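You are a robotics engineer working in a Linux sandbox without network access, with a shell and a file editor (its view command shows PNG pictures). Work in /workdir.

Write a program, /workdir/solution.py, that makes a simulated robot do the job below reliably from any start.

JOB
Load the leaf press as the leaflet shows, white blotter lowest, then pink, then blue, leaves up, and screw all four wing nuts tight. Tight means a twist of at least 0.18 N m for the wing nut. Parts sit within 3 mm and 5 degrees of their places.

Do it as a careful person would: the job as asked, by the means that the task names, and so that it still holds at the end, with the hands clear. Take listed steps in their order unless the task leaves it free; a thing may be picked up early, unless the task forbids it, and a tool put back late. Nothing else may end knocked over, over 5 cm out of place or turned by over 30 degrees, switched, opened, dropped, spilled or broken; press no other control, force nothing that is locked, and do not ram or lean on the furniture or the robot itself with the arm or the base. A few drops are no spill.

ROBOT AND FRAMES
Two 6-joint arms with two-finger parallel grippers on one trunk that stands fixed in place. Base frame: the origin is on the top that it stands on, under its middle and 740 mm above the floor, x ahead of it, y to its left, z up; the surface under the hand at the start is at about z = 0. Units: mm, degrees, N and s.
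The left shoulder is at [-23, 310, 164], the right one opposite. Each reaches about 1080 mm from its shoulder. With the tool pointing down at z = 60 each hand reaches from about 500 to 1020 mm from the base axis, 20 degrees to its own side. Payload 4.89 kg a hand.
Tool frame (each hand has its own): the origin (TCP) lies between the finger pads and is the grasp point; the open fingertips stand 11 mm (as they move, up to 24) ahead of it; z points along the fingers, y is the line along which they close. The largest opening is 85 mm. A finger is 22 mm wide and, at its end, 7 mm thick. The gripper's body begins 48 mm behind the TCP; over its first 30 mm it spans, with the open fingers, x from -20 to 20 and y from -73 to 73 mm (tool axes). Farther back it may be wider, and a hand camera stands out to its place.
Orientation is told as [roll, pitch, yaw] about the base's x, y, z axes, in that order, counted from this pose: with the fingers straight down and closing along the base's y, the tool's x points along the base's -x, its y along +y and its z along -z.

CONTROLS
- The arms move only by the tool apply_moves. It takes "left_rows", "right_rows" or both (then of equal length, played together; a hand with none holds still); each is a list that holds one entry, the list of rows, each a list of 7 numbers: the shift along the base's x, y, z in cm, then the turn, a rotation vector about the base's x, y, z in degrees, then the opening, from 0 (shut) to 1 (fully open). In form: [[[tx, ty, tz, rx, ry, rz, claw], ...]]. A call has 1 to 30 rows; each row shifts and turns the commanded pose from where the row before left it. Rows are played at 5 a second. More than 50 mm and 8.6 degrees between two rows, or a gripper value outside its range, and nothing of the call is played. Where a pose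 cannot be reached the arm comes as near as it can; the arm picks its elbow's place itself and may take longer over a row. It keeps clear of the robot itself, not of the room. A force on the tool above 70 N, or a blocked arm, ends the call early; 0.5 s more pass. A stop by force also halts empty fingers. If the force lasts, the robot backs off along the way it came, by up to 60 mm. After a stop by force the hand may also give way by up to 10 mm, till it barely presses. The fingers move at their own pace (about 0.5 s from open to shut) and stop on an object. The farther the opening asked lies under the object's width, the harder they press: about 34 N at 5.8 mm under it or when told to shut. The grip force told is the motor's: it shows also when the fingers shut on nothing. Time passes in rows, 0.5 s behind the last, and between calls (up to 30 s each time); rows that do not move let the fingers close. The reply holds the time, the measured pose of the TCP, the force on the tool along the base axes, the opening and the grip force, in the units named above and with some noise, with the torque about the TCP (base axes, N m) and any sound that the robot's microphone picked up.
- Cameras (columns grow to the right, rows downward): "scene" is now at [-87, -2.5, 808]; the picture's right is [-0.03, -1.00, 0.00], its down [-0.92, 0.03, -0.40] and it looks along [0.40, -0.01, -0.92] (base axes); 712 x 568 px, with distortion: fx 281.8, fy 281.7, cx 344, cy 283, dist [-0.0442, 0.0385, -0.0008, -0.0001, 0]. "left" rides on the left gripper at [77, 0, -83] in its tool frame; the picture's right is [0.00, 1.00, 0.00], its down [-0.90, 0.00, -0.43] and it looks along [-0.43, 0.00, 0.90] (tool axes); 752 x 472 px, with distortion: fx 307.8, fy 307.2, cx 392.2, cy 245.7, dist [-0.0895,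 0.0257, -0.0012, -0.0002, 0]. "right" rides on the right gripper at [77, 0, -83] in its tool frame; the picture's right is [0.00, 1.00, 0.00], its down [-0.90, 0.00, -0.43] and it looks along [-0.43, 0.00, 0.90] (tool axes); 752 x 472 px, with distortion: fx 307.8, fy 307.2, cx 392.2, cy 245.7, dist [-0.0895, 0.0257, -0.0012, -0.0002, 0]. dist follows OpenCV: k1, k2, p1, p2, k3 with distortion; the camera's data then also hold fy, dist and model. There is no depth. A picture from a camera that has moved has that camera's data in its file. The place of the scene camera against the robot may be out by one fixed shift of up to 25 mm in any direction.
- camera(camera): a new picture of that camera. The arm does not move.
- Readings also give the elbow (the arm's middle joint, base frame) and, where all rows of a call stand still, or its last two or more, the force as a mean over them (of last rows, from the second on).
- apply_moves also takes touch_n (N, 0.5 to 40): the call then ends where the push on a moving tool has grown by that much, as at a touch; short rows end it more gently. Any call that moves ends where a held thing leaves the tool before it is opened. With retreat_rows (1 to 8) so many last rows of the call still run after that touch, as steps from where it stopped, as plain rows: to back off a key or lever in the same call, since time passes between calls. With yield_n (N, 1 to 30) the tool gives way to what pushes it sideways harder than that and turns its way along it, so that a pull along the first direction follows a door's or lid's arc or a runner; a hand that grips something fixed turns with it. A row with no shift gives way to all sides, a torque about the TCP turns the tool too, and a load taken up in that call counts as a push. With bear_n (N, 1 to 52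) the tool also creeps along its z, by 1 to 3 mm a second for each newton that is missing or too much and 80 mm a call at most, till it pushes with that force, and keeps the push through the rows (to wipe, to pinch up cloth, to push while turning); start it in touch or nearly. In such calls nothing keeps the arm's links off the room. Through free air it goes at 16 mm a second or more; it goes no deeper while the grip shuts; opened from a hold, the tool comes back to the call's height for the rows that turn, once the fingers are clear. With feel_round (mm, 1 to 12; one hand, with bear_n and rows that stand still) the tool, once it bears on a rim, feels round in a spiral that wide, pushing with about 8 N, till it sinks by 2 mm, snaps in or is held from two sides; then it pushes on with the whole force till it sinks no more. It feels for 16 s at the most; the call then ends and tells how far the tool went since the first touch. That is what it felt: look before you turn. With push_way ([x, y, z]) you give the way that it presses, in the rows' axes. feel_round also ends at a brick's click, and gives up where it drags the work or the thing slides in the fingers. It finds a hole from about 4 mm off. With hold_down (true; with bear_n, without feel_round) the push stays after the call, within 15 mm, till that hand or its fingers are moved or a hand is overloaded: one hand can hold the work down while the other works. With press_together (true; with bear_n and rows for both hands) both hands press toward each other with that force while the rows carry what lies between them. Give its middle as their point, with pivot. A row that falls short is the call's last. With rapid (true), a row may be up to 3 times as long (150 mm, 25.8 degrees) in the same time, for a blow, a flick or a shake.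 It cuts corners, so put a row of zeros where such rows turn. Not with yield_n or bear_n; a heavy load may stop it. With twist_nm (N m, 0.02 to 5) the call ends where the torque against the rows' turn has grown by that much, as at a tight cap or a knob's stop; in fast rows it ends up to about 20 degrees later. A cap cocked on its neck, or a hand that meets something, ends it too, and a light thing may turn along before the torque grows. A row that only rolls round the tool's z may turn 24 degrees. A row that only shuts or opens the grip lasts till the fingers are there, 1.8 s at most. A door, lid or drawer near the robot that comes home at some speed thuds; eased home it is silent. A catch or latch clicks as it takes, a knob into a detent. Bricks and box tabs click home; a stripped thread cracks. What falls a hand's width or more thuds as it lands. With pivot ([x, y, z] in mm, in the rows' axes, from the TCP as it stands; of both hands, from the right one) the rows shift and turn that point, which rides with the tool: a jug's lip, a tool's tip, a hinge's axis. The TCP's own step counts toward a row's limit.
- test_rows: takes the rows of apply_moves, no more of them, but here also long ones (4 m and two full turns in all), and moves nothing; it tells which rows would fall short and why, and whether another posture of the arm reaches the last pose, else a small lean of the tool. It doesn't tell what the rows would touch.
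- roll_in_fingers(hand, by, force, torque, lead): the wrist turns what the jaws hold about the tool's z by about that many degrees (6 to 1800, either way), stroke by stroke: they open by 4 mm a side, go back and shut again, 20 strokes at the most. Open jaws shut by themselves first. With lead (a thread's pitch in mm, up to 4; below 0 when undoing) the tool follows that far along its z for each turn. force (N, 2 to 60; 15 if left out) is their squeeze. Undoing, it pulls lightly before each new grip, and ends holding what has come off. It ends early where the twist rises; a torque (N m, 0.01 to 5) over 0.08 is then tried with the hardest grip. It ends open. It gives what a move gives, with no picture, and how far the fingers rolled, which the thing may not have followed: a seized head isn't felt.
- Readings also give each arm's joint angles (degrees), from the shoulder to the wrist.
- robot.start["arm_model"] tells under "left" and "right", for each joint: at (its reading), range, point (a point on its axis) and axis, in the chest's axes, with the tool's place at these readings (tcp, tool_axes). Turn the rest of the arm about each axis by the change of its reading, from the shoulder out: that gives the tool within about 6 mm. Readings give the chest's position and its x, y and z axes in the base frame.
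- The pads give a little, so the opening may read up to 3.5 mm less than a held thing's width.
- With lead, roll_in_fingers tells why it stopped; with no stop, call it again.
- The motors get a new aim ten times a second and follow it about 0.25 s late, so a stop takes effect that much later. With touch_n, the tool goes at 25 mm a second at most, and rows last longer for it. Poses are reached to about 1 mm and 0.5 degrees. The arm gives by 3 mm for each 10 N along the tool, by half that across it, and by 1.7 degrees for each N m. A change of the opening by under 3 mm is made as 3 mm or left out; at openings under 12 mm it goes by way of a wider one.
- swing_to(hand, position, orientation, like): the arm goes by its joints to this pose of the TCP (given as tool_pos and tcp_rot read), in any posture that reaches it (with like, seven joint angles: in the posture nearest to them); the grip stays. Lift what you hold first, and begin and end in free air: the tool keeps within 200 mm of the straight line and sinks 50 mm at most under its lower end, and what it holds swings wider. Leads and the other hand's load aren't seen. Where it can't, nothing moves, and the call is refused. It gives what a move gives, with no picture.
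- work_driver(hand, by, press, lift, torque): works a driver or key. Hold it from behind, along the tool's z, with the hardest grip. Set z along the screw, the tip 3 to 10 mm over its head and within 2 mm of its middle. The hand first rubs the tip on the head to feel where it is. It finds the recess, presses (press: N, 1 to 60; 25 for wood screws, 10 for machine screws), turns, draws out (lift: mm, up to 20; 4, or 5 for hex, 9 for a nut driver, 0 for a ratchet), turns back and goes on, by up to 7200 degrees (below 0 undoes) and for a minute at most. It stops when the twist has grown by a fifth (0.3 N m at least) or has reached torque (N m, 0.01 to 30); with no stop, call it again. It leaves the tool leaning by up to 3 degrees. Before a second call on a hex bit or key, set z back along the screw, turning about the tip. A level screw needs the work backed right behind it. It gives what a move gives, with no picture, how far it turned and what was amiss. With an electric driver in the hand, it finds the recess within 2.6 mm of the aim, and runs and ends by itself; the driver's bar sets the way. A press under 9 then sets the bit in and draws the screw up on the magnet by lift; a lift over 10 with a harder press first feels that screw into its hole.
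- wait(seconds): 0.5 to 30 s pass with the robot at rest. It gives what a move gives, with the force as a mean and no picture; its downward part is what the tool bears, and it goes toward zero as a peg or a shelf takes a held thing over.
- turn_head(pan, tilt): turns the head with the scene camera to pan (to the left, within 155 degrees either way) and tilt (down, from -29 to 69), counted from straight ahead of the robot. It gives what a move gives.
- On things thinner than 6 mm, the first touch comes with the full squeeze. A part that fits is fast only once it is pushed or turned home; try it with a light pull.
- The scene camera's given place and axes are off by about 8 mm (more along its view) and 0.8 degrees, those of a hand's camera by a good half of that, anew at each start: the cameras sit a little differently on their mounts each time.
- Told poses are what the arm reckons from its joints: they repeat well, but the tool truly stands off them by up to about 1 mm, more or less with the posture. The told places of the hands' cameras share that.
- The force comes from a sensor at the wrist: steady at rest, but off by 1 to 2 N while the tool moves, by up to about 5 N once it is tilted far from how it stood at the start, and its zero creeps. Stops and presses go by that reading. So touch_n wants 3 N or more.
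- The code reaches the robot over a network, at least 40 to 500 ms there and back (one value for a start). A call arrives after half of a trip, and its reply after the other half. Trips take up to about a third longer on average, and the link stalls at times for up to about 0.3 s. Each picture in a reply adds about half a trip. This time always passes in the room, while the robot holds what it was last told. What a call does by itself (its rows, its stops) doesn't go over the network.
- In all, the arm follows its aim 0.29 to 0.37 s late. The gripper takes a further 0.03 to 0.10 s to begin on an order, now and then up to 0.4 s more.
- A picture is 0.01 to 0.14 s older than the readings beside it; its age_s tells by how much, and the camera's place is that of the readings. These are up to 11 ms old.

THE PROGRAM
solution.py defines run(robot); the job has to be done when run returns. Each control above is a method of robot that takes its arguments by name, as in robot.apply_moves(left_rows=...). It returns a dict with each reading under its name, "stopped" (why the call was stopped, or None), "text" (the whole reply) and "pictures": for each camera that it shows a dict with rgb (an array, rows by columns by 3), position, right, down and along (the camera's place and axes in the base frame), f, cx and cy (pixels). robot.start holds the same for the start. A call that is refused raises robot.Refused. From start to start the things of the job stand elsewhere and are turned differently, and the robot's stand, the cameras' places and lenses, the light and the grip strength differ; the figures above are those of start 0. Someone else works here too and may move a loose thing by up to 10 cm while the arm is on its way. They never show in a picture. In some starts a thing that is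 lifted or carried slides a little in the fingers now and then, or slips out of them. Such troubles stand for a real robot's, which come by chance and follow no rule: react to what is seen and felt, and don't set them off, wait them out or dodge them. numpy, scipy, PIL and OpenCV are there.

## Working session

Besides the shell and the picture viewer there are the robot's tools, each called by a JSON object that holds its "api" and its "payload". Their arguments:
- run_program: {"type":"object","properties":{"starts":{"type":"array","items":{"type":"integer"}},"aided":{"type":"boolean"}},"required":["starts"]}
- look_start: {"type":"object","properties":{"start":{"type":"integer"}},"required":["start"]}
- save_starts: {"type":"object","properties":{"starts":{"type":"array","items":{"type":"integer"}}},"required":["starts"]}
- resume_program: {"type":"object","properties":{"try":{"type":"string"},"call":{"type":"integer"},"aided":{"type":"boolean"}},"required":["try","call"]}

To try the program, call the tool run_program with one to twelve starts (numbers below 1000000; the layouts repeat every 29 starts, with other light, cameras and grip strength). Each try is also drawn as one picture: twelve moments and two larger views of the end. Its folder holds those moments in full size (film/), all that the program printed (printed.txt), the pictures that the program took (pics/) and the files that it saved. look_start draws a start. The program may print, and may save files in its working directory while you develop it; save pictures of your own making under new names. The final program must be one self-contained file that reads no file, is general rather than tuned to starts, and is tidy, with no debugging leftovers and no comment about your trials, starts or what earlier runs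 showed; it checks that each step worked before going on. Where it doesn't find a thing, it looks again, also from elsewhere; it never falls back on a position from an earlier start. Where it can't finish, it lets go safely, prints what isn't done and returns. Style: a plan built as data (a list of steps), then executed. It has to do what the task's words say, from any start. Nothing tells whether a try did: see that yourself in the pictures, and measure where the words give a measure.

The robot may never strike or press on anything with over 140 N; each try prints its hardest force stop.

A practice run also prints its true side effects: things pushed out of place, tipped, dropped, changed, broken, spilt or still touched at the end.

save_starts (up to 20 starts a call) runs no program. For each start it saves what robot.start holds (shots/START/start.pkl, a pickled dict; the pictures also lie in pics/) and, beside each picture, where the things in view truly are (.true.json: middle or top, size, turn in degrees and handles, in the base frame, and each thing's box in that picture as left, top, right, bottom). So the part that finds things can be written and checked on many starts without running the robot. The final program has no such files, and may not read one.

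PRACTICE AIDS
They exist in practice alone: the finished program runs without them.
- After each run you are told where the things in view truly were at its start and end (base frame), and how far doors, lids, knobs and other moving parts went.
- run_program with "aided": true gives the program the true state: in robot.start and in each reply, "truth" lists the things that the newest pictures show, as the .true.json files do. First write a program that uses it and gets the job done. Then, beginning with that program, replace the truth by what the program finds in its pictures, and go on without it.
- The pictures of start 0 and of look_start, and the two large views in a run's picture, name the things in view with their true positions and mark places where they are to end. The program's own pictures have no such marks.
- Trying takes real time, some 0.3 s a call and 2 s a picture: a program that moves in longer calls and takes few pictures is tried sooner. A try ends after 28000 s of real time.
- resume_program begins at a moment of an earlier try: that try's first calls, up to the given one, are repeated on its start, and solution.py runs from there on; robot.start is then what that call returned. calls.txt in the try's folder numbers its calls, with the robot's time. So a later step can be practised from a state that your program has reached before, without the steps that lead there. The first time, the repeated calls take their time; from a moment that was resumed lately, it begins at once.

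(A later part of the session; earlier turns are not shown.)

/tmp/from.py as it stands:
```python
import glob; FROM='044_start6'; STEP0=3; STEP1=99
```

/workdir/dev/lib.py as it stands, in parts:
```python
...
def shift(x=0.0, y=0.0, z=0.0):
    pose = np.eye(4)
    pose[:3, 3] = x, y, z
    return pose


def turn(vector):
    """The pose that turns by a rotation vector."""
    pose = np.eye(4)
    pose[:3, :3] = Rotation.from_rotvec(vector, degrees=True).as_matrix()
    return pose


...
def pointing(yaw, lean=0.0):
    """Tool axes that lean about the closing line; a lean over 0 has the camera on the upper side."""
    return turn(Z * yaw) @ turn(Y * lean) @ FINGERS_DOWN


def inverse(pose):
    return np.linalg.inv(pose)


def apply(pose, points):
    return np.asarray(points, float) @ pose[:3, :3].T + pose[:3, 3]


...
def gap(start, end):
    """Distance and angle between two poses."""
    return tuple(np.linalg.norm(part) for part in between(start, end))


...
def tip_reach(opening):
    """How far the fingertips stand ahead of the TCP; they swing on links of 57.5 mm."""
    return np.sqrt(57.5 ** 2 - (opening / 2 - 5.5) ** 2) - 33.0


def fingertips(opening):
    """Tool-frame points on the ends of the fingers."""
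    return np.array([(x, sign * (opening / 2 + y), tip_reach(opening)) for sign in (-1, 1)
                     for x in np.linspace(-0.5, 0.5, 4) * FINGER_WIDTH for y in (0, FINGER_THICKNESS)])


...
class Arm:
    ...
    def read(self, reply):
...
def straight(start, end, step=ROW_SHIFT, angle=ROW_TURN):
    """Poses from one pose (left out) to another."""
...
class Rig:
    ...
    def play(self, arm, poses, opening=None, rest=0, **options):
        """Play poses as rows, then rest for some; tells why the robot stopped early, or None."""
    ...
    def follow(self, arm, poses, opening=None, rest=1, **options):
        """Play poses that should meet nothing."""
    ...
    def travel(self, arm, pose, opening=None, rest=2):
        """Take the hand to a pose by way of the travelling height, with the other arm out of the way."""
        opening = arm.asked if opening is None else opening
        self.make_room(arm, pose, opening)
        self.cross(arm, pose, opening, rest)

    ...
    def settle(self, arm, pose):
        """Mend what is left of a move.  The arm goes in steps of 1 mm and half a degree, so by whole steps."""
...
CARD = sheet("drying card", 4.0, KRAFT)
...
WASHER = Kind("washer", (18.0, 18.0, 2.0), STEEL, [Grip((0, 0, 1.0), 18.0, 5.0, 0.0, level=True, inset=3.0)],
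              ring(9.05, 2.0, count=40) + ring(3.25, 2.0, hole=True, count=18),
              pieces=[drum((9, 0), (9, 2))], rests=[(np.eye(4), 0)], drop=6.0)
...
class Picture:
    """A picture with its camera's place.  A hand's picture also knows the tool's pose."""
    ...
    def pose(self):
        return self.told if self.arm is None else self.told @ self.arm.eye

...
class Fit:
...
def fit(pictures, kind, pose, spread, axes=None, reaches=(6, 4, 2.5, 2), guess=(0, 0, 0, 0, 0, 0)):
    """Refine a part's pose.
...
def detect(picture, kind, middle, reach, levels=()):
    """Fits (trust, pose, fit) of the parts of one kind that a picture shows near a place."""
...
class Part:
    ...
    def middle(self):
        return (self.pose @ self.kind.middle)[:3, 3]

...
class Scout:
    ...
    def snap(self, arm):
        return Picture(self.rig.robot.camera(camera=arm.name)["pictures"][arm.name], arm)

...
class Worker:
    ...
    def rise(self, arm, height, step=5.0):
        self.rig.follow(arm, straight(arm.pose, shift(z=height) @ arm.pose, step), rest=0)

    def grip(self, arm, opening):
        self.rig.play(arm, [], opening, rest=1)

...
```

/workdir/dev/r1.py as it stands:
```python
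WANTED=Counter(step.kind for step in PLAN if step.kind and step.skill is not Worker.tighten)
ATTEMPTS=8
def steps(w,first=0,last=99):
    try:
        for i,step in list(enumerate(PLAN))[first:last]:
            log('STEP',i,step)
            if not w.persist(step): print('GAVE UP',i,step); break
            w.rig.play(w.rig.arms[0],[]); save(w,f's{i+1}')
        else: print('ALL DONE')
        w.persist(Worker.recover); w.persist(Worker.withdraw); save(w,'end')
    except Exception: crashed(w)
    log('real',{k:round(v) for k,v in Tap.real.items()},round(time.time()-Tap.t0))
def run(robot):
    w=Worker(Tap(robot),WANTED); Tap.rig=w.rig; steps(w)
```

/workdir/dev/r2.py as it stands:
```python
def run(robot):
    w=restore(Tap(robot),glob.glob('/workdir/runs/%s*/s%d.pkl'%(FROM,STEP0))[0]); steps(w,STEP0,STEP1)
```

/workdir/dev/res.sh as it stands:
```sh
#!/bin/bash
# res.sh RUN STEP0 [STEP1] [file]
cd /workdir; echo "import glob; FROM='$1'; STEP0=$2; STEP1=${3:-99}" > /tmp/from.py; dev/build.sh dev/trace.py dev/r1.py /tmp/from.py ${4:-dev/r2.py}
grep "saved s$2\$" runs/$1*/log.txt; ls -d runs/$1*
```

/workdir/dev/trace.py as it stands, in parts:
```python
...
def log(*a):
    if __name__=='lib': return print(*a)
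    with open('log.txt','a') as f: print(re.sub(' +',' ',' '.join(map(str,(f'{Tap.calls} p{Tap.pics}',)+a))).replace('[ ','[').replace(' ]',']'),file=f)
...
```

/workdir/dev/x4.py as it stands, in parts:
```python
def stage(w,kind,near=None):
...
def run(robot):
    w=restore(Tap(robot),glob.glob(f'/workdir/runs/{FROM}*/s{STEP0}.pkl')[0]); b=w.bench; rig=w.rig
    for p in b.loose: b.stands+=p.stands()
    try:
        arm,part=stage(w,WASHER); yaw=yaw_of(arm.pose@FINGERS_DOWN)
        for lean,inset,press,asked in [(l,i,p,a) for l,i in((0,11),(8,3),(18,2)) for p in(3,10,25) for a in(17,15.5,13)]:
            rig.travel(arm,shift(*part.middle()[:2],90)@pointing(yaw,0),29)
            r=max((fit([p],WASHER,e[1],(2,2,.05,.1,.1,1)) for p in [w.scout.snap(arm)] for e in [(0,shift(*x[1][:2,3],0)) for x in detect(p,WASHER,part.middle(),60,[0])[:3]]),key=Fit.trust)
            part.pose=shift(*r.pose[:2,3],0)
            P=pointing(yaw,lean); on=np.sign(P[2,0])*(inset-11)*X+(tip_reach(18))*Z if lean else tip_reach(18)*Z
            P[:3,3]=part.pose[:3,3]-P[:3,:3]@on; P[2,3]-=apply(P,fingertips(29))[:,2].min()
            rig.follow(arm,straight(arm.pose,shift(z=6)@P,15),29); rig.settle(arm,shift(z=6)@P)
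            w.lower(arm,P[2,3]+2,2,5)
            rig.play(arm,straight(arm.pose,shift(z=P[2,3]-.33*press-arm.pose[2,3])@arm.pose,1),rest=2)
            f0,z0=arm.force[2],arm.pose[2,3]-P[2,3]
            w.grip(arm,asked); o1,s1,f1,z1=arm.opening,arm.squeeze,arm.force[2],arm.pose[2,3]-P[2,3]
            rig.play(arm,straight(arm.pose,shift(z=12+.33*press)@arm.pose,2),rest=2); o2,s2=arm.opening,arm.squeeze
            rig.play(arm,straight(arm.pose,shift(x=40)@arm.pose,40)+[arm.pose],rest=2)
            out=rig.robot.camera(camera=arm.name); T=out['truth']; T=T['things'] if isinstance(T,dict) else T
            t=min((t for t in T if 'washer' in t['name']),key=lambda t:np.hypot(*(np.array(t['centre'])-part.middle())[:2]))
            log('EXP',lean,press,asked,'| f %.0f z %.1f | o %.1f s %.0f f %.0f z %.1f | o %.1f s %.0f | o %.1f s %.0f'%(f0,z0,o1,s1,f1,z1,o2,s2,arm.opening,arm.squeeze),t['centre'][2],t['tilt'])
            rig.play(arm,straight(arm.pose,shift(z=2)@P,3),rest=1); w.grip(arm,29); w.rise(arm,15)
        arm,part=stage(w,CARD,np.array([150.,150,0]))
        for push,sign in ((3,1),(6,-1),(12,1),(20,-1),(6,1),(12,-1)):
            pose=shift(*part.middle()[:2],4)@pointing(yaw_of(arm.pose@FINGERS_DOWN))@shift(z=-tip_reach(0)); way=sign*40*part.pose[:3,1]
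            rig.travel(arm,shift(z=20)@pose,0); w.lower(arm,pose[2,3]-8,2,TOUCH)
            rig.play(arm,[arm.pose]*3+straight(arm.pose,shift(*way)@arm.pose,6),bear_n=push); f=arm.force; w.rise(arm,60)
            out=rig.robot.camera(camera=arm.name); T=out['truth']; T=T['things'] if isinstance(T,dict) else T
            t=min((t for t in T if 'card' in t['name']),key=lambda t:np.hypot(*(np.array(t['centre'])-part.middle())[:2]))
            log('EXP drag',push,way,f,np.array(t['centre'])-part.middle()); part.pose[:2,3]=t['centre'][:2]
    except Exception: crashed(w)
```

```bash
cd /workdir && sed -i 's/arm,part=stage(w,WASHER); yaw=yaw_of(arm.pose@FINGERS_DOWN)/arm,part=stage(w,WASHER); arm=rig.arms[1]; yaw=min(range(0,360,30),key=lambda y:w.planner.room_cost(arm,[shift(*part.middle()[:2],30)@pointing(y,l) for l in (0,18)],29,b.boxes(part),SAFE_GUARD))/' dev/x4.py && dev/res.sh 044_start6 3 99 dev/x4.py
```

```text
90 p22 202s saved s3
runs/044_start6
```

{"api": "resume_program", "payload": {"try": "044_start6", "call": 90, "aided": true}}

```text
start 6: the program ran to its end; ended at 898 s after 450 calls; force stops 0; side effects: none; picture: runs/047_start6/film.png
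truly, at the start (base frame, mm): leaf press base middle [368.0, 274.0, 34.0], turned 114.0 degrees; end stop middle [302.0, 460.0, 29.0], turned -92.0 degrees; end stop middle [257.0, 438.0, 29.0], turned -92.0 degrees; ivy blotter middle [419.0, 455.0, 16.0], turned -2.0 degrees; drying card middle [425.0, -158.0, 16.0], turned 0.0 degrees; fern blotter middle [424.0, 631.0, 16.0], turned -2.0 degrees; drying card middle [425.0, 18.0, 16.0], turned 0.0 degrees; willow blotter middle [422.0, 543.0, 16.0], turned -2.0 degrees; drying card middle [425.0, -70.0, 16.0], turned 0.0 degrees; pressing plate middle [281.0, 589.0, 19.0], turned -92.0 degrees; clamp batten middle [91.0, -83.0, 6.0], turned -159.0 degrees; clamp batten middle [144.0, -179.0, 6.0], turned 75.0 degrees; wide washer middle [215.0, 654.0, 15.0], turned -92.0 degrees; wide washer middle [213.0, 604.0, 15.0], turned -92.0 degrees; wide washer middle [212.0, 554.0, 15.0], turned -92.0 degrees; wide washer middle [211.0, 504.0, 15.0], turned -92.0 degrees
truly, at the end (base frame, mm): leaf press base middle [368.0, 274.0, 34.0], turned 114.0 degrees; end stop middle [257.0, 438.0, 29.0], turned -92.0 degrees; ivy blotter middle [419.0, 455.0, 16.0], turned -2.0 degrees; drying card middle [425.0, -158.0, 16.0], turned 0.0 degrees; fern blotter middle [424.0, 631.0, 16.0], turned -2.0 degrees; drying card middle [157.0, 149.0, 2.0], turned 150.0 degrees; willow blotter middle [422.0, 543.0, 16.0], turned -2.0 degrees; drying card middle [425.0, -70.0, 16.0], turned 0.0 degrees; pressing plate middle [281.0, 589.0, 19.0], turned -92.0 degrees; clamp batten middle [91.0, -83.0, 6.0], turned -159.0 degrees; clamp batten middle [144.0, -179.0, 6.0], turned 75.0 degrees; wide washer middle [215.0, 654.0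, 15.0], turned -92.0 degrees; wide washer middle [186.0, 211.0, 1.0], turned -58.0 degrees; wing nut middle [147.0, 68.0, 7.0], turned 79.0 degrees; wing nut middle [104.0, 11.0, 7.0], turned -82.0 degrees; wing nut middle [214.0, 37.0, 12.0], turned -105.0 degrees
```

```bash
cd /workdir && grep "EXP\|CRASH\|SHORT" runs/047_start6/log.txt | cut -c1-200 | cut -d' ' -f3-
```

```text
EXP 0 3 17 | f 4 z 0.6 | o 17.3 s 0 f 7 z 1.2 | o 17.3 s 0 | o 17.3 s 0 1.0 0
EXP 0 3 15.5 | f 5 z 0.4 | o 16.6 s 1 f 9 z 2.3 | o 15.8 s 0 | o 15.8 s 0 1.0 0
EXP 0 3 13 | f 5 z 0.6 | o 13.3 s 0 f 8 z 2.5 | o 13.7 s 0 | o 13.7 s 0 1.0 0
EXP 0 10 17 | f 10 z 0.2 | o 15.1 s 2 f 15 z 2.2 | o 17.3 s 0 | o 17.3 s 0 1.0 0
EXP 0 10 15.5 | f 9 z 0.5 | o 14.8 s 0 f 2 z 2.7 | o 15.1 s 0 | o 15.1 s 0 1.0 0
EXP 0 10 13 | f 8 z 0.6 | o 10.8 s 3 f 12 z 2.7 | o 13.0 s 0 | o 13.0 s 0 1.0 0
EXP 0 25 17 | f 19 z 0.4 | o 16.6 s 6 f 21 z 1.0 | o 18.0 s 0 | o 18.0 s 0 1.0 0
EXP 0 25 15.5 | f 22 z -0.4 | o 13.0 s 3 f 24 z 2.4 | o 15.8 s 0 | o 15.8 s 0 1.0 0
EXP 0 25 13 | f 21 z 0.5 | o 8.3 s 0 f 2 z 2.8 | o 13.3 s 0 | o 13.3 s 0 1.0 0
EXP 8 3 17 | f 4 z 0.6 | o 17.3 s 0 f 5 z 1.1 | o 17.3 s 0 | o 17.3 s 0 1.0 0
EXP 8 3 15.5 | f 4 z 0.7 | o 16.6 s 2 f 6 z 1.4 | o 15.8 s 0 | o 15.8 s 0 1.0 0
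EXP 8 3 13 | f 6 z 0.6 | o 13.3 s 0 f 2 z 2.5 | o 13.3 s 0 | o 13.3 s 0 1.0 0
EXP 8 10 17 | f 10 z 0.4 | o 16.9 s 2 f 11 z 1.1 | o 15.8 s 0 | o 15.8 s 0 1.0 0
EXP 8 10 15.5 | f 10 z 0.4 | o 16.6 s 12 f 10 z 1.2 | o 15.8 s 12 | o 15.8 s 0 1.0 0
EXP 8 10 13 | f 7 z 0.5 | o 15.8 s 17 f 10 z 1.1 | o 13.0 s 0 | o 13.0 s 0 1.0 0
EXP 8 25 17 | f 20 z 0.2 | o 16.6 s 6 f 22 z 1.4 | o 17.3 s 0 | o 17.3 s 0 1.0 0
EXP 8 25 15.5 | f 19 z -0.2 | o 11.9 s 0 f 4 z 2.4 | o 15.5 s 0 | o 15.5 s 0 1.0 0
EXP 8 25 13 | f 19 z 0.4 | o 16.6 s 16 f 21 z 1.2 | o 15.8 s 16 | o 15.8 s 16 12.0 1
EXP 18 3 17 | f 4 z 0.6 | o 16.6 s 8 f 7 z 1.1 | o 16.6 s 8 | o 16.6 s 8 12.0 0
EXP 18 3 15.5 | f 4 z 0.6 | o 16.6 s 1 f 6 z 1.1 | o 15.5 s 0 | o 15.5 s 0 1.0 0
EXP 18 3 13 | f 4 z 0.7 | o 16.6 s 17 f 5 z 1.3 | o 13.0 s 0 | o 13.0 s 0 1.0 0
EXP 18 10 17 | f 11 z 0.4 | o 16.6 s 6 f 14 z 1.0 | o 16.6 s 6 | o 15.8 s 6 11.0 1
EXP 18 10 15.5 | f 10 z 0.5 | o 16.6 s 2 f 2 z 1.2 | o 16.6 s 2 | o 16.6 s 2 16.0 0
EXP 18 10 13 | f 8 z 0.4 | o 16.6 s 17 f 11 z 1.3 | o 15.8 s 17 | o 15.8 s 16 11.0 0
EXP 18 25 17 | f 22 z 0.7 | o 15.8 s 4 f 2 z 1.1 | o 15.8 s 5 | o 15.8 s 4 20.0 0
EXP 18 25 15.5 | f 23 z 0.5 | o 16.6 s 8 f 2 z 1.1 | o 16.6 s 8 | o 16.6 s 8 20.0 0
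EXP 18 25 13 | f 25 z 0.4 | o 15.5 s 16 f 24 z 1.2 | o 13.3 s 0 | o 13.7 s 0 1.0 0
EXP drag 3 [-20. -34.6 0.] [1.4 2. 2.3] [-9. -14. 0.]
EXP drag 6 [20. 34.6 -0.] [-0.7 -0.9 4.] [9. 17. 0.]
EXP drag 12 [-20. -34.6 0.] [2.2 5.5 10.7] [-15. -26. 0.]
EXP drag 20 [20. 34.6 -0.] [-4.1 -6.8 19.9] [12. 22. 0.]
EXP drag 6 [-20. -34.6 0.] [1.4 3.4 4.9] [-13. -22. 0.]
EXP drag 12 [20. 34.6 -0.] [-2.7 -3.1 11.] [13. 22. 0.]
```

```bash
cd /workdir && python3 - <<'E'
s=open('dev/x4.py').read()
s=s.replace("for l,i in((0,11),(8,3),(18,2)) for p in(3,10,25) for a in(17,15.5,13)]","for l in(18,26,34,45) for i in (0.3,2,4) for p,a in((5,16.5),(10,15),(5,13),(15,13))]").replace("for l in (0,18)]","for l in (18,45)]").replace("log('EXP',lean,press,asked","log('EXP',lean,inset,press,asked").replace("pointing(yaw,0),29)","pointing(yaw,18),29)")
s=s.replace("straight(arm.pose,shift(x=40)@arm.pose,40)+[arm.pose]","straight(arm.pose,shift(x=80,z=40)@arm.pose,42)+[shift(x=40,z=20)@arm.pose,arm.pose]")
a=s.index("        arm,part=stage(w,CARD"); z=s.index("    except Exception")
open('dev/x4.py','w').write(s[:a]+s[z:])
E
dev/res.sh 044_start6 3 99 dev/x4.py
```

```text
90 p22 202s saved s3
runs/044_start6
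```

{"api": "resume_program", "payload": {"try": "044_start6", "call": 90, "aided": true}}

```text
start 6: the program ran to its end; ended at 1208 s after 682 calls; force stops 0; side effects: none; picture: runs/048_start6/film.png
truly, at the start (base frame, mm): leaf press base middle [368.0, 274.0, 34.0], turned 114.0 degrees; end stop middle [302.0, 460.0, 29.0], turned -92.0 degrees; end stop middle [257.0, 438.0, 29.0], turned -92.0 degrees; ivy blotter middle [419.0, 455.0, 16.0], turned -2.0 degrees; drying card middle [425.0, -158.0, 16.0], turned 0.0 degrees; fern blotter middle [424.0, 631.0, 16.0], turned -2.0 degrees; drying card middle [425.0, 18.0, 16.0], turned 0.0 degrees; willow blotter middle [422.0, 543.0, 16.0], turned -2.0 degrees; drying card middle [425.0, -70.0, 16.0], turned 0.0 degrees; pressing plate middle [281.0, 589.0, 19.0], turned -92.0 degrees; clamp batten middle [91.0, -83.0, 6.0], turned -159.0 degrees; clamp batten middle [144.0, -179.0, 6.0], turned 75.0 degrees; wide washer middle [215.0, 654.0, 15.0], turned -92.0 degrees; wide washer middle [213.0, 604.0, 15.0], turned -92.0 degrees; wide washer middle [212.0, 554.0, 15.0], turned -92.0 degrees; wide washer middle [211.0, 504.0, 15.0], turned -92.0 degrees
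truly, at the end (base frame, mm): leaf press base middle [368.0, 274.0, 34.0], turned 114.0 degrees; end stop middle [302.0, 460.0, 29.0], turned -92.0 degrees; end stop middle [257.0, 438.0, 29.0], turned -92.0 degrees; ivy blotter middle [419.0, 455.0, 16.0], turned -2.0 degrees; drying card middle [425.0, -158.0, 16.0], turned 0.0 degrees; fern blotter middle [424.0, 631.0, 16.0], turned -2.0 degrees; drying card middle [425.0, 18.0, 16.0], turned 0.0 degrees; willow blotter middle [422.0, 543.0, 16.0], turned -2.0 degrees; drying card middle [425.0, -70.0, 16.0], turned 0.0 degrees; pressing plate middle [281.0, 589.0, 19.0], turned -92.0 degrees; clamp batten middle [91.0, -83.0, 6.0], turned -159.0 degrees; clamp batten middle [144.0, -179.0, 6.0], turned 75.0 degrees; wide washer middle [58.0, 242.0, 1.0], turned 98.0 degrees; wing nut middle [147.0, 68.0, 7.0], turned 79.0 degrees; wing nut middle [104.0, 11.0, 7.0], turned -82.0 degrees; wing nut middle [215.0, 39.0, 13.0], turned -105.0 degrees
```

```bash
cd /workdir && grep "EXP\|CRASH\|SHORT" runs/048_start6/log.txt | cut -c1-200 | cut -d' ' -f4-
```

```text
18 0.3 5 16.5 | f 6 z 0.6 | o 15.1 s 4 f 8 z 1.9 | o 15.8 s 0 | o 15.8 s 0 1.0 0
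18 0.3 10 15 | f 12 z 0.5 | o 10.4 s 2 f 15 z 2.2 | o 15.1 s 0 | o 15.1 s 0 1.0 0
18 0.3 5 13 | f 6 z 0.6 | o 10.1 s 2 f 10 z 2.4 | o 13.7 s 0 | o 13.7 s 0 1.0 0
18 0.3 15 13 | f 13 z 0.4 | o 15.1 s 2 f 23 z 1.8 | o 13.3 s 0 | o 13.3 s 0 1.0 0
18 2 5 16.5 | f 9 z 0.5 | o 15.5 s 5 f 10 z 1.3 | o 15.8 s 0 | o 15.8 s 0 1.0 0
18 2 10 15 | f 10 z 0.6 | o 13.7 s 6 f 14 z 2.0 | o 14.8 s 0 | o 14.8 s 0 1.0 0
18 2 5 13 | f 6 z 0.6 | o 8.6 s 1 f 9 z 2.5 | o 13.3 s 0 | o 13.3 s 0 1.0 0
18 2 15 13 | f 14 z 0.6 | o 13.0 s 0 f 3 z 2.4 | o 13.0 s 0 | o 13.0 s 0 1.0 0
18 4 5 16.5 | f 5 z 0.5 | o 13.7 s 2 f 7 z 1.3 | o 16.6 s 0 | o 16.6 s 0 1.0 0
18 4 10 15 | f 11 z 0.7 | o 14.0 s 6 f 13 z 1.2 | o 14.4 s 0 | o 14.4 s 0 1.0 0
18 4 5 13 | f 8 z 0.5 | o 13.7 s 6 f 9 z 1.3 | o 14.0 s 0 | o 14.0 s 0 1.0 0
18 4 15 13 | f 14 z 0.4 | o 15.5 s 0 f 11 z 1.3 | o 13.0 s 0 | o 13.0 s 0 1.0 0
26 0.3 5 16.5 | f 6 z 0.3 | o 15.8 s 5 f 10 z 1.3 | o 16.6 s 0 | o 16.6 s 0 1.0 0
26 0.3 10 15 | f 11 z 0.6 | o 11.9 s 0 f 2 z 2.7 | o 14.8 s 0 | o 14.8 s 0 1.0 0
26 0.3 5 13 | f 9 z 0.5 | o 10.4 s 2 f 12 z 2.2 | o 12.2 s 0 | o 12.2 s 0 1.0 0
26 0.3 15 13 | f 17 z 1.0 | o 13.0 s 0 f 4 z 2.5 | o 13.0 s 0 | o 13.0 s 0 1.0 0
26 2 5 16.5 | f 6 z 0.5 | o 16.9 s 0 f 2 z 1.1 | o 16.6 s 0 | o 16.6 s 0 1.0 0
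26 2 10 15 | f 12 z 0.5 | o 15.1 s 0 f 3 z 2.2 | o 15.1 s 0 | o 15.1 s 0 1.0 0
26 2 5 13 | f 6 z 0.5 | o 10.1 s 2 f 11 z 2.2 | o 13.3 s 0 | o 13.3 s 0 1.0 0
26 2 15 13 | f 14 z 0.5 | o 12.2 s 12 f 14 z 1.3 | o 13.0 s 0 | o 13.0 s 0 1.0 0
26 4 5 16.5 | f 9 z 0.5 | o 14.0 s 2 f 8 z 1.2 | o 16.6 s 0 | o 16.6 s 0 1.0 0
26 4 10 15 | f 12 z 0.4 | o 15.1 s 0 f 2 z 1.2 | o 15.1 s 0 | o 15.1 s 0 1.0 0
26 4 5 13 | f 6 z 0.5 | o 13.3 s 6 f 7 z 1.4 | o 14.0 s 0 | o 14.0 s 0 1.0 0
26 4 15 13 | f 14 z 0.6 | o 11.9 s 10 f 16 z 1.2 | o 13.3 s 0 | o 13.3 s 0 1.0 0
34 0.3 5 16.5 | f 9 z 0.3 | o 15.5 s 6 f 9 z 1.1 | o 16.9 s 0 | o 16.9 s 0 1.0 0
34 0.3 10 15 | f 12 z 0.4 | o 15.1 s 6 f 14 z 1.0 | o 15.8 s 0 | o 15.8 s 0 1.0 0
34 0.3 5 13 | f 10 z 0.4 | o 13.3 s 9 f 11 z 1.5 | o 13.0 s 0 | o 13.0 s 0 1.0 0
34 0.3 15 13 | f 15 z 0.4 | o 13.0 s 1 f 4 z 1.6 | o 11.9 s 0 | o 11.9 s 0 1.0 0
34 2 5 16.5 | f 6 z 0.5 | o 14.0 s 3 f 9 z 1.2 | o 16.6 s 0 | o 16.6 s 0 1.0 0
34 2 10 15 | f 12 z 0.5 | o 14.0 s 6 f 14 z 1.0 | o 15.5 s 0 | o 15.1 s 0 1.0 0
34 2 5 13 | f 7 z 0.5 | o 8.3 s 2 f 10 z 2.2 | o 13.3 s 0 | o 13.3 s 0 1.0 0
34 2 15 13 | f 19 z 0.6 | o 11.2 s 3 f 4 z 2.1 | o 14.0 s 0 | o 14.0 s 0 1.0 0
34 4 5 16.5 | f 7 z 0.7 | o 14.0 s 1 f 7 z 1.0 | o 15.8 s 0 | o 15.8 s 0 1.0 0
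34 4 10 15 | f 9 z 0.5 | o 14.8 s 2 f 11 z 0.9 | o 14.4 s 0 | o 14.4 s 0 1.0 0
34 4 5 13 | f 7 z 0.7 | o 12.2 s 8 f 10 z 1.3 | o 13.0 s 0 | o 13.0 s 0 1.0 0
34 4 15 13 | f 17 z 0.2 | o 13.0 s 2 f 16 z 1.1 | o 11.5 s 0 | o 11.5 s 0 1.0 0
45 0.3 5 16.5 | f 7 z 0.3 | o 16.6 s 0 f 10 z 0.8 | o 16.9 s 0 | o 16.9 s 0 1.0 0
45 0.3 10 15 | f 13 z 0.4 | o 14.8 s 0 f 2 z 1.0 | o 14.8 s 0 | o 14.8 s 0 1.0 0
45 0.3 5 13 | f 7 z 0.6 | o 13.0 s 0 f 6 z 1.0 | o 13.3 s 0 | o 13.3 s 0 1.0 0
45 0.3 15 13 | f 16 z 0.3 | o 16.6 s 16 f 18 z 0.9 | o 16.6 s 16 | o 13.7 s 0 1.0 0
45 2 5 16.5 | f 7 z 0.3 | o 16.6 s 2 f 7 z 1.1 | o 15.5 s 0 | o 15.5 s 0 1.0 0
45 2 10 15 | f 10 z 0.4 | o 14.8 s 0 f 2 z 1.0 | o 14.8 s 0 | o 14.8 s 0 1.0 0
45 2 5 13 | f 6 z 0.6 | o 13.3 s 0 f 2 z 1.1 | o 13.7 s 0 | o 13.7 s 0 1.0 0
45 2 15 13 | f 15 z 0.2 | o 13.7 s 0 f 17 z 0.8 | o 13.3 s 0 | o 13.3 s 0 1.0 0
45 4 5 16.5 | f 7 z 0.4 | o 16.6 s 0 f 6 z 0.9 | o 16.9 s 0 | o 16.9 s 0 1.0 0
45 4 10 15 | f 13 z 0.3 | o 15.1 s 0 f 12 z 0.7 | o 15.5 s 0 | o 15.5 s 0 1.0 0
45 4 5 13 | f 7 z 0.3 | o 10.8 s 2 f 10 z 0.7 | o 13.3 s 0 | o 13.3 s 0 1.0 0
45 4 15 13 | f 16 z 0.3 | o 13.0 s 4 f 16 z 1.0 | o 14.0 s 0 | o 14.0 s 0 1.0 0
```

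```bash
cd /workdir && python3 - <<'E'
s=open('dev/x4.py').read()
a=s.index("        for lean,inset"); z=s.index("    except Exception")
s=s[:a]+'''        for lean,inset,up,asked in [(l,i,u,a) for l,i in((0,11),(2,6),(5,5),(12,4),(18,3.5)) for u in(0,1) for a in(16.5,15,13)]:
            rig.travel(arm,shift(*part.middle()[:2],70)@pointing(yaw,0),24)
            r=max((fit([p],WASHER,e[1],(2,2,.05,.1,.1,1)) for p in [w.scout.snap(arm)] for e in [(0,shift(*x[1][:2,3],0)) for x in detect(p,WASHER,part.middle(),60,[0])[:3]]),key=Fit.trust)
            part.pose=shift(*r.pose[:2,3],0)
            P=pointing(yaw,lean); on=np.sign(P[2,0])*(inset-11)*X+(tip_reach(18))*Z if lean else tip_reach(18)*Z
            P[:3,3]=part.pose[:3,3]-P[:3,:3]@on; P[2,3]-=apply(P,fingertips(17))[:,2].min()
            rig.follow(arm,straight(arm.pose,shift(z=6)@P,15),24); rig.settle(arm,shift(z=6)@P)
            rig.play(arm,straight(arm.pose,shift(z=P[2,3]+.4+up-arm.pose[2,3])@arm.pose,2),rest=3)
            f0,z0=arm.force[2],apply(arm.pose,fingertips(17))[:,2].min(); off=apply(inverse(arm.pose),part.middle())
            w.grip(arm,asked); o1,s1,f1,z1=arm.opening,arm.squeeze,arm.force[2],apply(arm.pose,fingertips(17))[:,2].min()
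            rig.play(arm,straight(arm.pose,shift(z=12)@arm.pose,2),rest=2); o2,s2=arm.opening,arm.squeeze
            rig.play(arm,straight(arm.pose,shift(x=80,z=40)@arm.pose,42)+[shift(x=40,z=20)@arm.pose,arm.pose],rest=2)
            out=rig.robot.camera(camera=arm.name); T=out['truth']; T=T['things'] if isinstance(T,dict) else T
            t=min((t for t in T if 'washer' in t['name']),key=lambda t:np.hypot(*(np.array(t['centre'])-part.middle())[:2]))
            log('EXP',lean,asked,off[:2],'| f %.1f z %.1f | o %.1f s %.0f f %.1f z %.1f | o %.1f s %.0f | o %.1f s %.0f'%(f0,z0,o1,s1,f1,z1,o2,s2,arm.opening,arm.squeeze),t['centre'][2],t['tilt'],(np.array(t['centre'])-part.middle())@arm.pose[:3,0]//1)
            rig.play(arm,straight(arm.pose,shift(z=2)@P,3),rest=1); w.grip(arm,24); w.rise(arm,15)
'''+s[z:]
s=s.replace("for l in (18,45)]","for l in (0,18)]")
open('dev/x4.py','w').write(s)
E
dev/res.sh 044_start6 3 99 dev/x4.py
```

```text
90 p22 202s saved s3
runs/044_start6
```

{"api": "resume_program", "payload": {"try": "044_start6", "call": 90, "aided": true}}

```text
start 6: the program ran to its end; ended at 790 s after 399 calls; force stops 0; side effects: none; picture: runs/049_start6/film.png
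truly, at the start (base frame, mm): leaf press base middle [368.0, 274.0, 34.0], turned 114.0 degrees; end stop middle [302.0, 460.0, 29.0], turned -92.0 degrees; end stop middle [257.0, 438.0, 29.0], turned -92.0 degrees; ivy blotter middle [419.0, 455.0, 16.0], turned -2.0 degrees; drying card middle [425.0, -158.0, 16.0], turned 0.0 degrees; fern blotter middle [424.0, 631.0, 16.0], turned -2.0 degrees; drying card middle [425.0, 18.0, 16.0], turned 0.0 degrees; willow blotter middle [422.0, 543.0, 16.0], turned -2.0 degrees; drying card middle [425.0, -70.0, 16.0], turned 0.0 degrees; pressing plate middle [281.0, 589.0, 19.0], turned -92.0 degrees; clamp batten middle [91.0, -83.0, 6.0], turned -159.0 degrees; clamp batten middle [144.0, -179.0, 6.0], turned 75.0 degrees; wide washer middle [215.0, 654.0, 15.0], turned -92.0 degrees; wide washer middle [213.0, 604.0, 15.0], turned -92.0 degrees; wide washer middle [212.0, 554.0, 15.0], turned -92.0 degrees; wide washer middle [211.0, 504.0, 15.0], turned -92.0 degrees
truly, at the end (base frame, mm): leaf press base middle [368.0, 274.0, 34.0], turned 114.0 degrees; end stop middle [257.0, 438.0, 29.0], turned -92.0 degrees; ivy blotter middle [419.0, 455.0, 16.0], turned -2.0 degrees; drying card middle [425.0, -158.0, 16.0], turned 0.0 degrees; fern blotter middle [424.0, 631.0, 16.0], turned -2.0 degrees; drying card middle [425.0, 18.0, 16.0], turned 0.0 degrees; willow blotter middle [422.0, 543.0, 16.0], turned -2.0 degrees; drying card middle [425.0, -70.0, 16.0], turned 0.0 degrees; pressing plate middle [281.0, 589.0, 19.0], turned -92.0 degrees; clamp batten middle [91.0, -83.0, 6.0], turned -159.0 degrees; clamp batten middle [144.0, -179.0, 6.0], turned 75.0 degrees; wide washer middle [215.0, 654.0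, 15.0], turned -92.0 degrees; wide washer middle [200.0, 220.0, 1.0], turned -85.0 degrees; wing nut middle [147.0, 68.0, 7.0], turned 79.0 degrees; wing nut middle [104.0, 11.0, 7.0], turned -82.0 degrees; wing nut middle [215.0, 39.0, 13.0], turned -105.0 degrees
```

```bash
cd /workdir && grep "EXP\|CRASH\|SHORT" runs/049_start6/log.txt | cut -c1-200 | cut -d' ' -f4-
```

```text
0 16.5 [0.3 0.] | f 0.3 z 0.2 | o 16.6 s 1 f 3.0 z 1.6 | o 15.8 s 0 | o 15.8 s 0 1.0 0 1.0
0 15 [-0.2 0.6] | f 0.5 z 0.4 | o 15.1 s 0 f 2.8 z 1.7 | o 15.1 s 0 | o 15.1 s 0 1.0 0 0.0
0 13 [-0.2 -0.1] | f 0.4 z 0.5 | o 13.3 s 0 f 4.8 z 2.1 | o 13.3 s 0 | o 13.3 s 0 1.0 0 1.0
0 16.5 [0.1 -0.5] | f 0.4 z 1.9 | o 15.8 s 0 f 0.4 z 1.9 | o 15.8 s 0 | o 15.8 s 0 1.0 0 0.0
0 15 [0.2 -0.2] | f 0.0 z 1.8 | o 15.1 s 0 f 2.5 z 1.7 | o 15.1 s 0 | o 15.1 s 0 1.0 0 0.0
0 13 [0.2 -0.4] | f 0.0 z 1.6 | o 13.3 s 0 f 1.5 z 2.0 | o 13.3 s 0 | o 13.3 s 0 1.0 0 0.0
2 16.5 [-4.8 -0.5] | f 0.9 z 0.7 | o 16.6 s 1 f 3.4 z 1.0 | o 15.8 s 0 | o 15.8 s 0 1.0 0 0.0
2 15 [-5. -0.3] | f 1.1 z 0.4 | o 15.1 s 0 f 3.6 z 1.5 | o 15.1 s 0 | o 15.1 s 0 1.0 0 1.0
2 13 [-5. -0.9] | f 0.6 z 0.8 | o 13.3 s 1 f 4.9 z 1.6 | o 13.3 s 0 | o 13.3 s 0 1.0 0 1.0
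2 16.5 [-5.2 -0.2] | f 0.3 z 1.7 | o 15.8 s 0 f 0.4 z 1.7 | o 15.8 s 0 | o 15.8 s 0 1.0 0 1.0
2 15 [-5.1 -0.3] | f 0.5 z 2.3 | o 15.1 s 0 f 0.4 z 2.2 | o 15.1 s 0 | o 15.1 s 0 1.0 0 1.0
2 13 [-5.2 0.2] | f 0.9 z 1.5 | o 13.7 s 0 f 1.6 z 1.9 | o 13.7 s 0 | o 13.7 s 0 1.0 0 1.0
5 16.5 [-6.1 0.1] | f 1.6 z 0.3 | o 16.9 s 0 f 2.5 z 0.8 | o 16.6 s 0 | o 16.6 s 0 1.0 0 1.0
5 15 [-6.2 -0.] | f 0.4 z 0.5 | o 14.4 s 0 f 3.0 z 1.6 | o 14.4 s 0 | o 14.4 s 0 1.0 0 1.0
5 13 [-6.1 0.3] | f 0.0 z 0.3 | o 12.2 s 0 f 4.5 z 1.7 | o 12.2 s 0 | o 12.2 s 0 1.0 0 1.0
5 16.5 [-6.1 -0.4] | f 0.6 z 1.4 | o 16.6 s 0 f 0.6 z 1.5 | o 16.6 s 0 | o 16.6 s 0 1.0 0 1.0
5 15 [-6.2 -0.5] | f 0.5 z 1.6 | o 14.4 s 0 f 1.8 z 1.9 | o 14.4 s 0 | o 14.4 s 0 1.0 0 1.0
5 13 [-6.5 0.2] | f 0.5 z 1.9 | o 12.2 s 0 f 0.9 z 1.8 | o 12.2 s 0 | o 12.2 s 0 1.0 0 1.0
12 16.5 [-6.9 0.] | f 0.6 z 0.7 | o 16.6 s 0 f 0.9 z 0.8 | o 16.6 s 0 | o 16.6 s 0 1.0 0 1.0
12 15 [-7.2 0.] | f 1.0 z 0.4 | o 14.8 s 0 f 3.6 z 1.0 | o 14.4 s 0 | o 14.4 s 0 1.0 0 1.0
12 13 [-6.7 -0.6] | f 1.0 z 0.2 | o 13.0 s 0 f 3.2 z 1.4 | o 12.2 s 0 | o 12.2 s 0 1.0 0 1.0
12 16.5 [-8.5 0.7] | f 0.5 z 1.9 | o 16.6 s 0 f 0.3 z 1.9 | o 16.6 s 0 | o 16.6 s 0 1.0 0 0.0
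12 15 [-6.8 0.] | f 0.7 z 1.4 | o 14.4 s 0 f 1.0 z 1.5 | o 14.4 s 0 | o 14.4 s 0 1.0 0 1.0
12 13 [-7.3 0.3] | f 0.9 z 0.9 | o 13.3 s 0 f 0.2 z 1.4 | o 13.3 s 0 | o 13.3 s 0 1.0 0 0.0
18 16.5 [-6.9 0.2] | f 1.0 z 0.5 | o 15.8 s 0 f 0.9 z 0.5 | o 15.8 s 0 | o 15.8 s 0 1.0 0 1.0
18 15 [-7.8 -0.] | f 1.0 z 0.5 | o 15.1 s 1 f 2.4 z 0.9 | o 15.1 s 0 | o 15.1 s 0 1.0 0 1.0
18 13 [-7.7 0.6] | f 1.7 z 0.1 | o 13.7 s 1 f 3.2 z 1.2 | o 13.3 s 0 | o 13.0 s 0 1.0 0 1.0
18 16.5 [-7.6 0.1] | f 1.2 z 1.2 | o 16.9 s 0 f 1.1 z 1.2 | o 16.9 s 0 | o 16.9 s 0 1.0 0 1.0
18 15 [-7.7 0.4] | f 0.8 z 1.1 | o 14.8 s 0 f 0.7 z 1.1 | o 14.8 s 0 | o 14.8 s 0 1.0 0 1.0
18 13 [-7.7 -0.] | f 1.0 z 0.9 | o 13.3 s 0 f 2.7 z 1.6 | o 13.0 s 0 | o 13.0 s 0 1.0 0 1.0
```

```bash
cd /workdir && python3 - <<'E'
s=open('dev/x4.py').read()
a=s.index("        for lean,inset"); z=s.index("    except Exception")
s=s[:a]+'''        import random; R=random.Random(5); t0=time.time()
        while time.time()-t0<1000:
            lean=R.choice([0,4,8,12,15,18,18,22,26])*R.choice([1,1,-1]); inset=R.uniform(1,6) if lean else 11; press=R.choice([3,6,12,20,35]); asked=R.choice([17.3,16.8,16,14,0]); pre=R.choice([22,29]); roll=R.choice([0,0,0,1,-1]); bear=R.random()<.3
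            rig.follow(arm,straight(arm.pose,shift(*part.middle()[:2],70)@pointing(yaw,0)),pre,2) if gap(arm.pose,part.pose)[0]<150 else rig.travel(arm,shift(*part.middle()[:2],70)@pointing(yaw,0),pre)
            out=rig.robot.camera(camera=arm.name); T=out['truth']; T=T['things'] if isinstance(T,dict) else T; p=Picture(out['pictures'][arm.name],arm)
            t=min((t for t in T if 'washer' in t['name']),key=lambda t:np.hypot(*(np.array(t['centre'])-part.middle())[:2]))
            r=fit([p],WASHER,shift(*t['centre'][:2],0),(2,2,.05,.1,.1,1)); part.pose=shift(*r.pose[:2,3],0)
            P=pointing(yaw,lean)@turn(X*roll); on=np.sign(P[2,0])*(inset-11)*X+(tip_reach(18))*Z if lean else tip_reach(18)*Z
            P[:3,3]=part.pose[:3,3]-P[:3,:3]@on; P[2,3]-=apply(P,fingertips(pre))[:,2].min()
            try: rig.follow(arm,straight(arm.pose,shift(z=4)@P,15),pre,2)
            except OutOfReach: continue
            off=apply(inverse(arm.pose),part.middle()+3.2*Z)
            if bear: rig.play(arm,straight(arm.pose,shift(z=P[2,3]-arm.pose[2,3])@arm.pose,2),rest=1); rig.play(arm,[],rest=3,bear_n=press)
            else: rig.play(arm,straight(arm.pose,shift(z=P[2,3]+.5-.33*press-arm.pose[2,3])@arm.pose,2),rest=2)
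            f0=arm.force[2]; rig.play(arm,[],asked,rest=1,**(dict(bear_n=press) if bear else {})); o1,s1,f1,z1=arm.opening,arm.squeeze,arm.force[2],apply(arm.pose,fingertips(17))[:,2].min()
            up=shift(z=12+.33*press)@arm.pose
            rig.play(arm,straight(arm.pose,up,3),rest=1); o2,s2=arm.opening,arm.squeeze
            if s2>1 and o2>12: rig.play(arm,[shift(x=30,z=20)@up,shift(x=60,z=40)@up,shift(x=30,z=20)@up,up],rest=2)
            ok=arm.squeeze>1 and arm.opening>12
            log('EXP',int(ok),lean,'%.1f %.1f'%(11-abs(off[0]),off[1]),press,asked,pre,roll,int(bear),'| f %.1f | o %.1f s %.0f f %.1f z %.1f | o %.1f s %.0f | o %.1f s %.0f'%(f0,o1,s1,f1,z1,o2,s2,arm.opening,arm.squeeze),(np.array(t['centre'])-part.middle())[:2])
            if ok: rig.play(arm,straight(arm.pose,shift(*(np.array([215,205])-part.middle()[:2]),2)@P,10),rest=1); w.grip(arm,pre); w.rise(arm,15); part.pose=shift(215,205,0)
'''+s[z:]
s=s.replace("for l in (0,18)]","for l in (-26,0,26)]")
open('dev/x4.py','w').write(s)
E
dev/res.sh 044_start6 3 99 dev/x4.py
```

```text
90 p22 202s saved s3
runs/044_start6
```

{"api": "resume_program", "payload": {"try": "044_start6", "call": 90, "aided": true}}

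```text
start 6: the program ran to its end; ended at 864 s after 410 calls; force stops 1, the hardest at 70 N; side effects: none; picture: runs/050_start6/film.png
truly, at the start (base frame, mm): leaf press base middle [368.0, 274.0, 34.0], turned 114.0 degrees; end stop middle [302.0, 460.0, 29.0], turned -92.0 degrees; end stop middle [257.0, 438.0, 29.0], turned -92.0 degrees; ivy blotter middle [419.0, 455.0, 16.0], turned -2.0 degrees; drying card middle [425.0, -158.0, 16.0], turned 0.0 degrees; fern blotter middle [424.0, 631.0, 16.0], turned -2.0 degrees; drying card middle [425.0, 18.0, 16.0], turned 0.0 degrees; willow blotter middle [422.0, 543.0, 16.0], turned -2.0 degrees; drying card middle [425.0, -70.0, 16.0], turned 0.0 degrees; pressing plate middle [281.0, 589.0, 19.0], turned -92.0 degrees; clamp batten middle [91.0, -83.0, 6.0], turned -159.0 degrees; clamp batten middle [144.0, -179.0, 6.0], turned 75.0 degrees; wide washer middle [215.0, 654.0, 15.0], turned -92.0 degrees; wide washer middle [213.0, 604.0, 15.0], turned -92.0 degrees; wide washer middle [212.0, 554.0, 15.0], turned -92.0 degrees; wide washer middle [211.0, 504.0, 15.0], turned -92.0 degrees
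truly, at the end (base frame, mm): 
ValueError('min() iterable argument is empty') @
```

```bash
cd /workdir && grep -c EXP runs/050_start6/log.txt; grep "EXP 1\|CRASH" runs/050_start6/log.txt | cut -c1-200 | cut -d' ' -f4- | head -50
```

```text
61
ValueError('min() iterable argument is empty') @ 
```

```bash
cd /workdir && grep "EXP" runs/050_start6/log.txt | cut -c1-200 | cut -d' ' -f5- | sort -n | awk 'NR%2==0' | head -32; tail -4 runs/050_start6/log.txt | cut -c1-200
```

```text
-22 3.4 -0.1 35 17.3 22 0 0 | f 22.9 | o 14.8 s 2 f 1.3 z 0.7 | o 17.3 s 0 | o 17.3 s 0 [-0.8 -1.6]
-22 4.5 -0.2 12 16 29 0 0 | f 8.7 | o 16.6 s 0 f 9.6 z 0.5 | o 16.6 s 0 | o 16.6 s 0 [-1.1 -0.8]
-18 3.1 -0.0 3 17.3 22 0 0 | f 2.3 | o 18.0 s 1 f 2.4 z 0.4 | o 18.0 s 0 | o 18.0 s 0 [-1.6 -0.6]
-15 2.9 0.4 35 17.3 29 0 0 | f 25.3 | o 16.9 s 1 f -0.3 z 1.1 | o 17.3 s 0 | o 17.3 s 0 [-1.4 -0.8]
-15 5.6 -0.5 6 16.8 29 -1 0 | f 4.5 | o 16.9 s 1 f 6.9 z 0.7 | o 16.6 s 0 | o 16.6 s 0 [-1.7 -0.7]
-8 3.2 -0.1 20 16 29 0 1 | f 20.2 | o 17.3 s 24 f 19.7 z 0.6 | o 15.8 s 0 | o 15.8 s 0 [-1. -0.5]
-4 6.8 -0.2 12 14 22 1 0 | f 7.9 | o 14.0 s 0 f 10.1 z 1.4 | o 14.0 s 0 | o 14.0 s 0 [-1.6 -1.2]
0 10.6 -0.0 3 0 29 0 0 | f 2.4 | o 0.0 s 17 f 7.3 z 1.8 | o 0.0 s 22 | o 0.0 s 22 [-1.1 -1.1]
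0 10.6 0.4 3 14 22 0 1 | f 3.6 | o 12.2 s 0 f 3.1 z 2.2 | o 15.1 s 0 | o 15.1 s 0 [-1. -1.2]
0 10.8 -0.3 3 16.8 22 0 0 | f 3.5 | o 17.3 s 0 f 5.6 z 1.9 | o 17.3 s 0 | o 17.3 s 0 [-1.5 -0.9]
4 2.8 0.2 35 16 22 0 1 | f 37.5 | o 15.1 s 3 f 34.6 z 1.0 | o 15.8 s 0 | o 15.8 s 0 [-1. -1.4]
8 1.3 0.4 35 14 22 0 1 | f 32.5 | o 17.3 s 16 f 35.3 z 0.4 | o 13.7 s 0 | o 13.7 s 0 [-1. -1.1]
8 2.6 0.1 6 14 22 -1 1 | f 8.2 | o 14.4 s 0 f 4.8 z 1.0 | o 14.4 s 0 | o 14.4 s 0 [-0.8 -0.6]
12 3.0 0.2 20 16.8 22 0 0 | f 17.7 | o 15.8 s 8 f 17.7 z 0.4 | o 18.0 s 0 | o 18.0 s 0 [-1.4 -0.8]
12 3.4 -0.8 12 17.3 29 0 0 | f 7.5 | o 17.6 s 1 f 10.7 z 0.3 | o 17.3 s 0 | o 17.3 s 0 [-1.5 -0.7]
12 5.2 -0.7 12 0 22 0 0 | f 12.2 | o 4.7 s 2 f 13.2 z 1.4 | o 0.0 s 22 | o 0.0 s 22 [-1. -0.9]
15 1.7 0.3 12 16 22 -1 0 | f 9.9 | o 16.9 s 1 f 10.1 z 0.4 | o 16.6 s 0 | o 16.6 s 0 [-1.7 -0.5]
15 4.1 0.0 6 14 29 0 1 | f 5.9 | o 15.5 s 0 f 1.7 z 0.8 | o 15.5 s 0 | o 15.5 s 0 [-0.9 -1.2]
18 1.2 -0.2 35 16.8 29 0 1 | f 34.0 | o 17.3 s 1 f 2.2 z 0.6 | o 16.9 s 0 | o 16.9 s 0 [-1.5 -1.5]
18 1.5 0.2 20 16.8 22 0 1 | f 19.4 | o 18.4 s 0 f 17.9 z 0.4 | o 17.3 s 0 | o 17.3 s 0 [-1.2 -1.]
18 1.9 -0.1 35 16.8 29 0 1 | f 34.1 | o 16.9 s 11 f 35.5 z 0.6 | o 17.6 s 0 | o 17.6 s 0 [-0.9 -0.6]
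18 3.0 -0.2 12 14 22 -1 0 | f 11.0 | o 14.8 s 3 f 12.8 z 0.6 | o 14.0 s 0 | o 14.0 s 0 [-0.7 -1.]
18 4.2 0.2 20 14 29 1 0 | f 15.6 | o 14.8 s 3 f 15.0 z 0.6 | o 13.7 s 0 | o 13.7 s 0 [-1.3 -1.2]
22 2.0 0.2 20 0 29 0 0 | f 15.9 | o 4.0 s 3 f 21.2 z 1.5 | o 0.0 s 22 | o 0.0 s 22 [-1.1 -0.8]
22 2.2 0.4 35 17.3 22 0 0 | f 27.2 | o 14.8 s 1 f 29.2 z 0.5 | o 17.6 s 0 | o 17.6 s 0 [-1. -0.8]
22 3.1 -0.1 12 16 22 1 0 | f 10.7 | o 16.6 s 1 f 8.7 z 0.6 | o 15.8 s 0 | o 15.8 s 0 [-1.6 -0.8]
22 3.3 1.0 35 0 29 0 0 | f 29.1 | o 11.5 s 26 f 29.8 z 0.9 | o 0.7 s 0 | o 0.7 s 0 [-1.9 -0.5]
22 5.0 -0.1 3 0 22 -1 0 | f 2.9 | o 0.0 s 17 f 6.7 z 1.4 | o 0.0 s 22 | o 0.0 s 22 [-1.3 -0.7]
26 1.7 -0.6 35 14 29 1 0 | f 28.6 | o 12.2 s 2 f 3.4 z 1.3 | o 14.4 s 0 | o 14.4 s 0 [-1.6 -0.9]
26 2.9 -0.3 6 0 29 -1 0 | f 6.4 | o 0.0 s 17 f 9.6 z 1.1 | o 0.0 s 20 | o 0.0 s 20 [-0.9 -1.]
497 p64 stopped: stopped in row 2 (right hand): the held thing left the tool; the commanded pose is now the measured one 16.6 0.1
498 p64 EXP 0 0 10.6 -0.3 20 16.8 22 0 0 | f 15.3 | o 16.6 s 0 f 1.0 z 0.6 | o 16.6 s 0 | o 16.6 s 0 [-1.5 -0.9]
500 p65 CRASH ValueError('min() iterable argument is empty') @ 
500 p65 864s saved end
```

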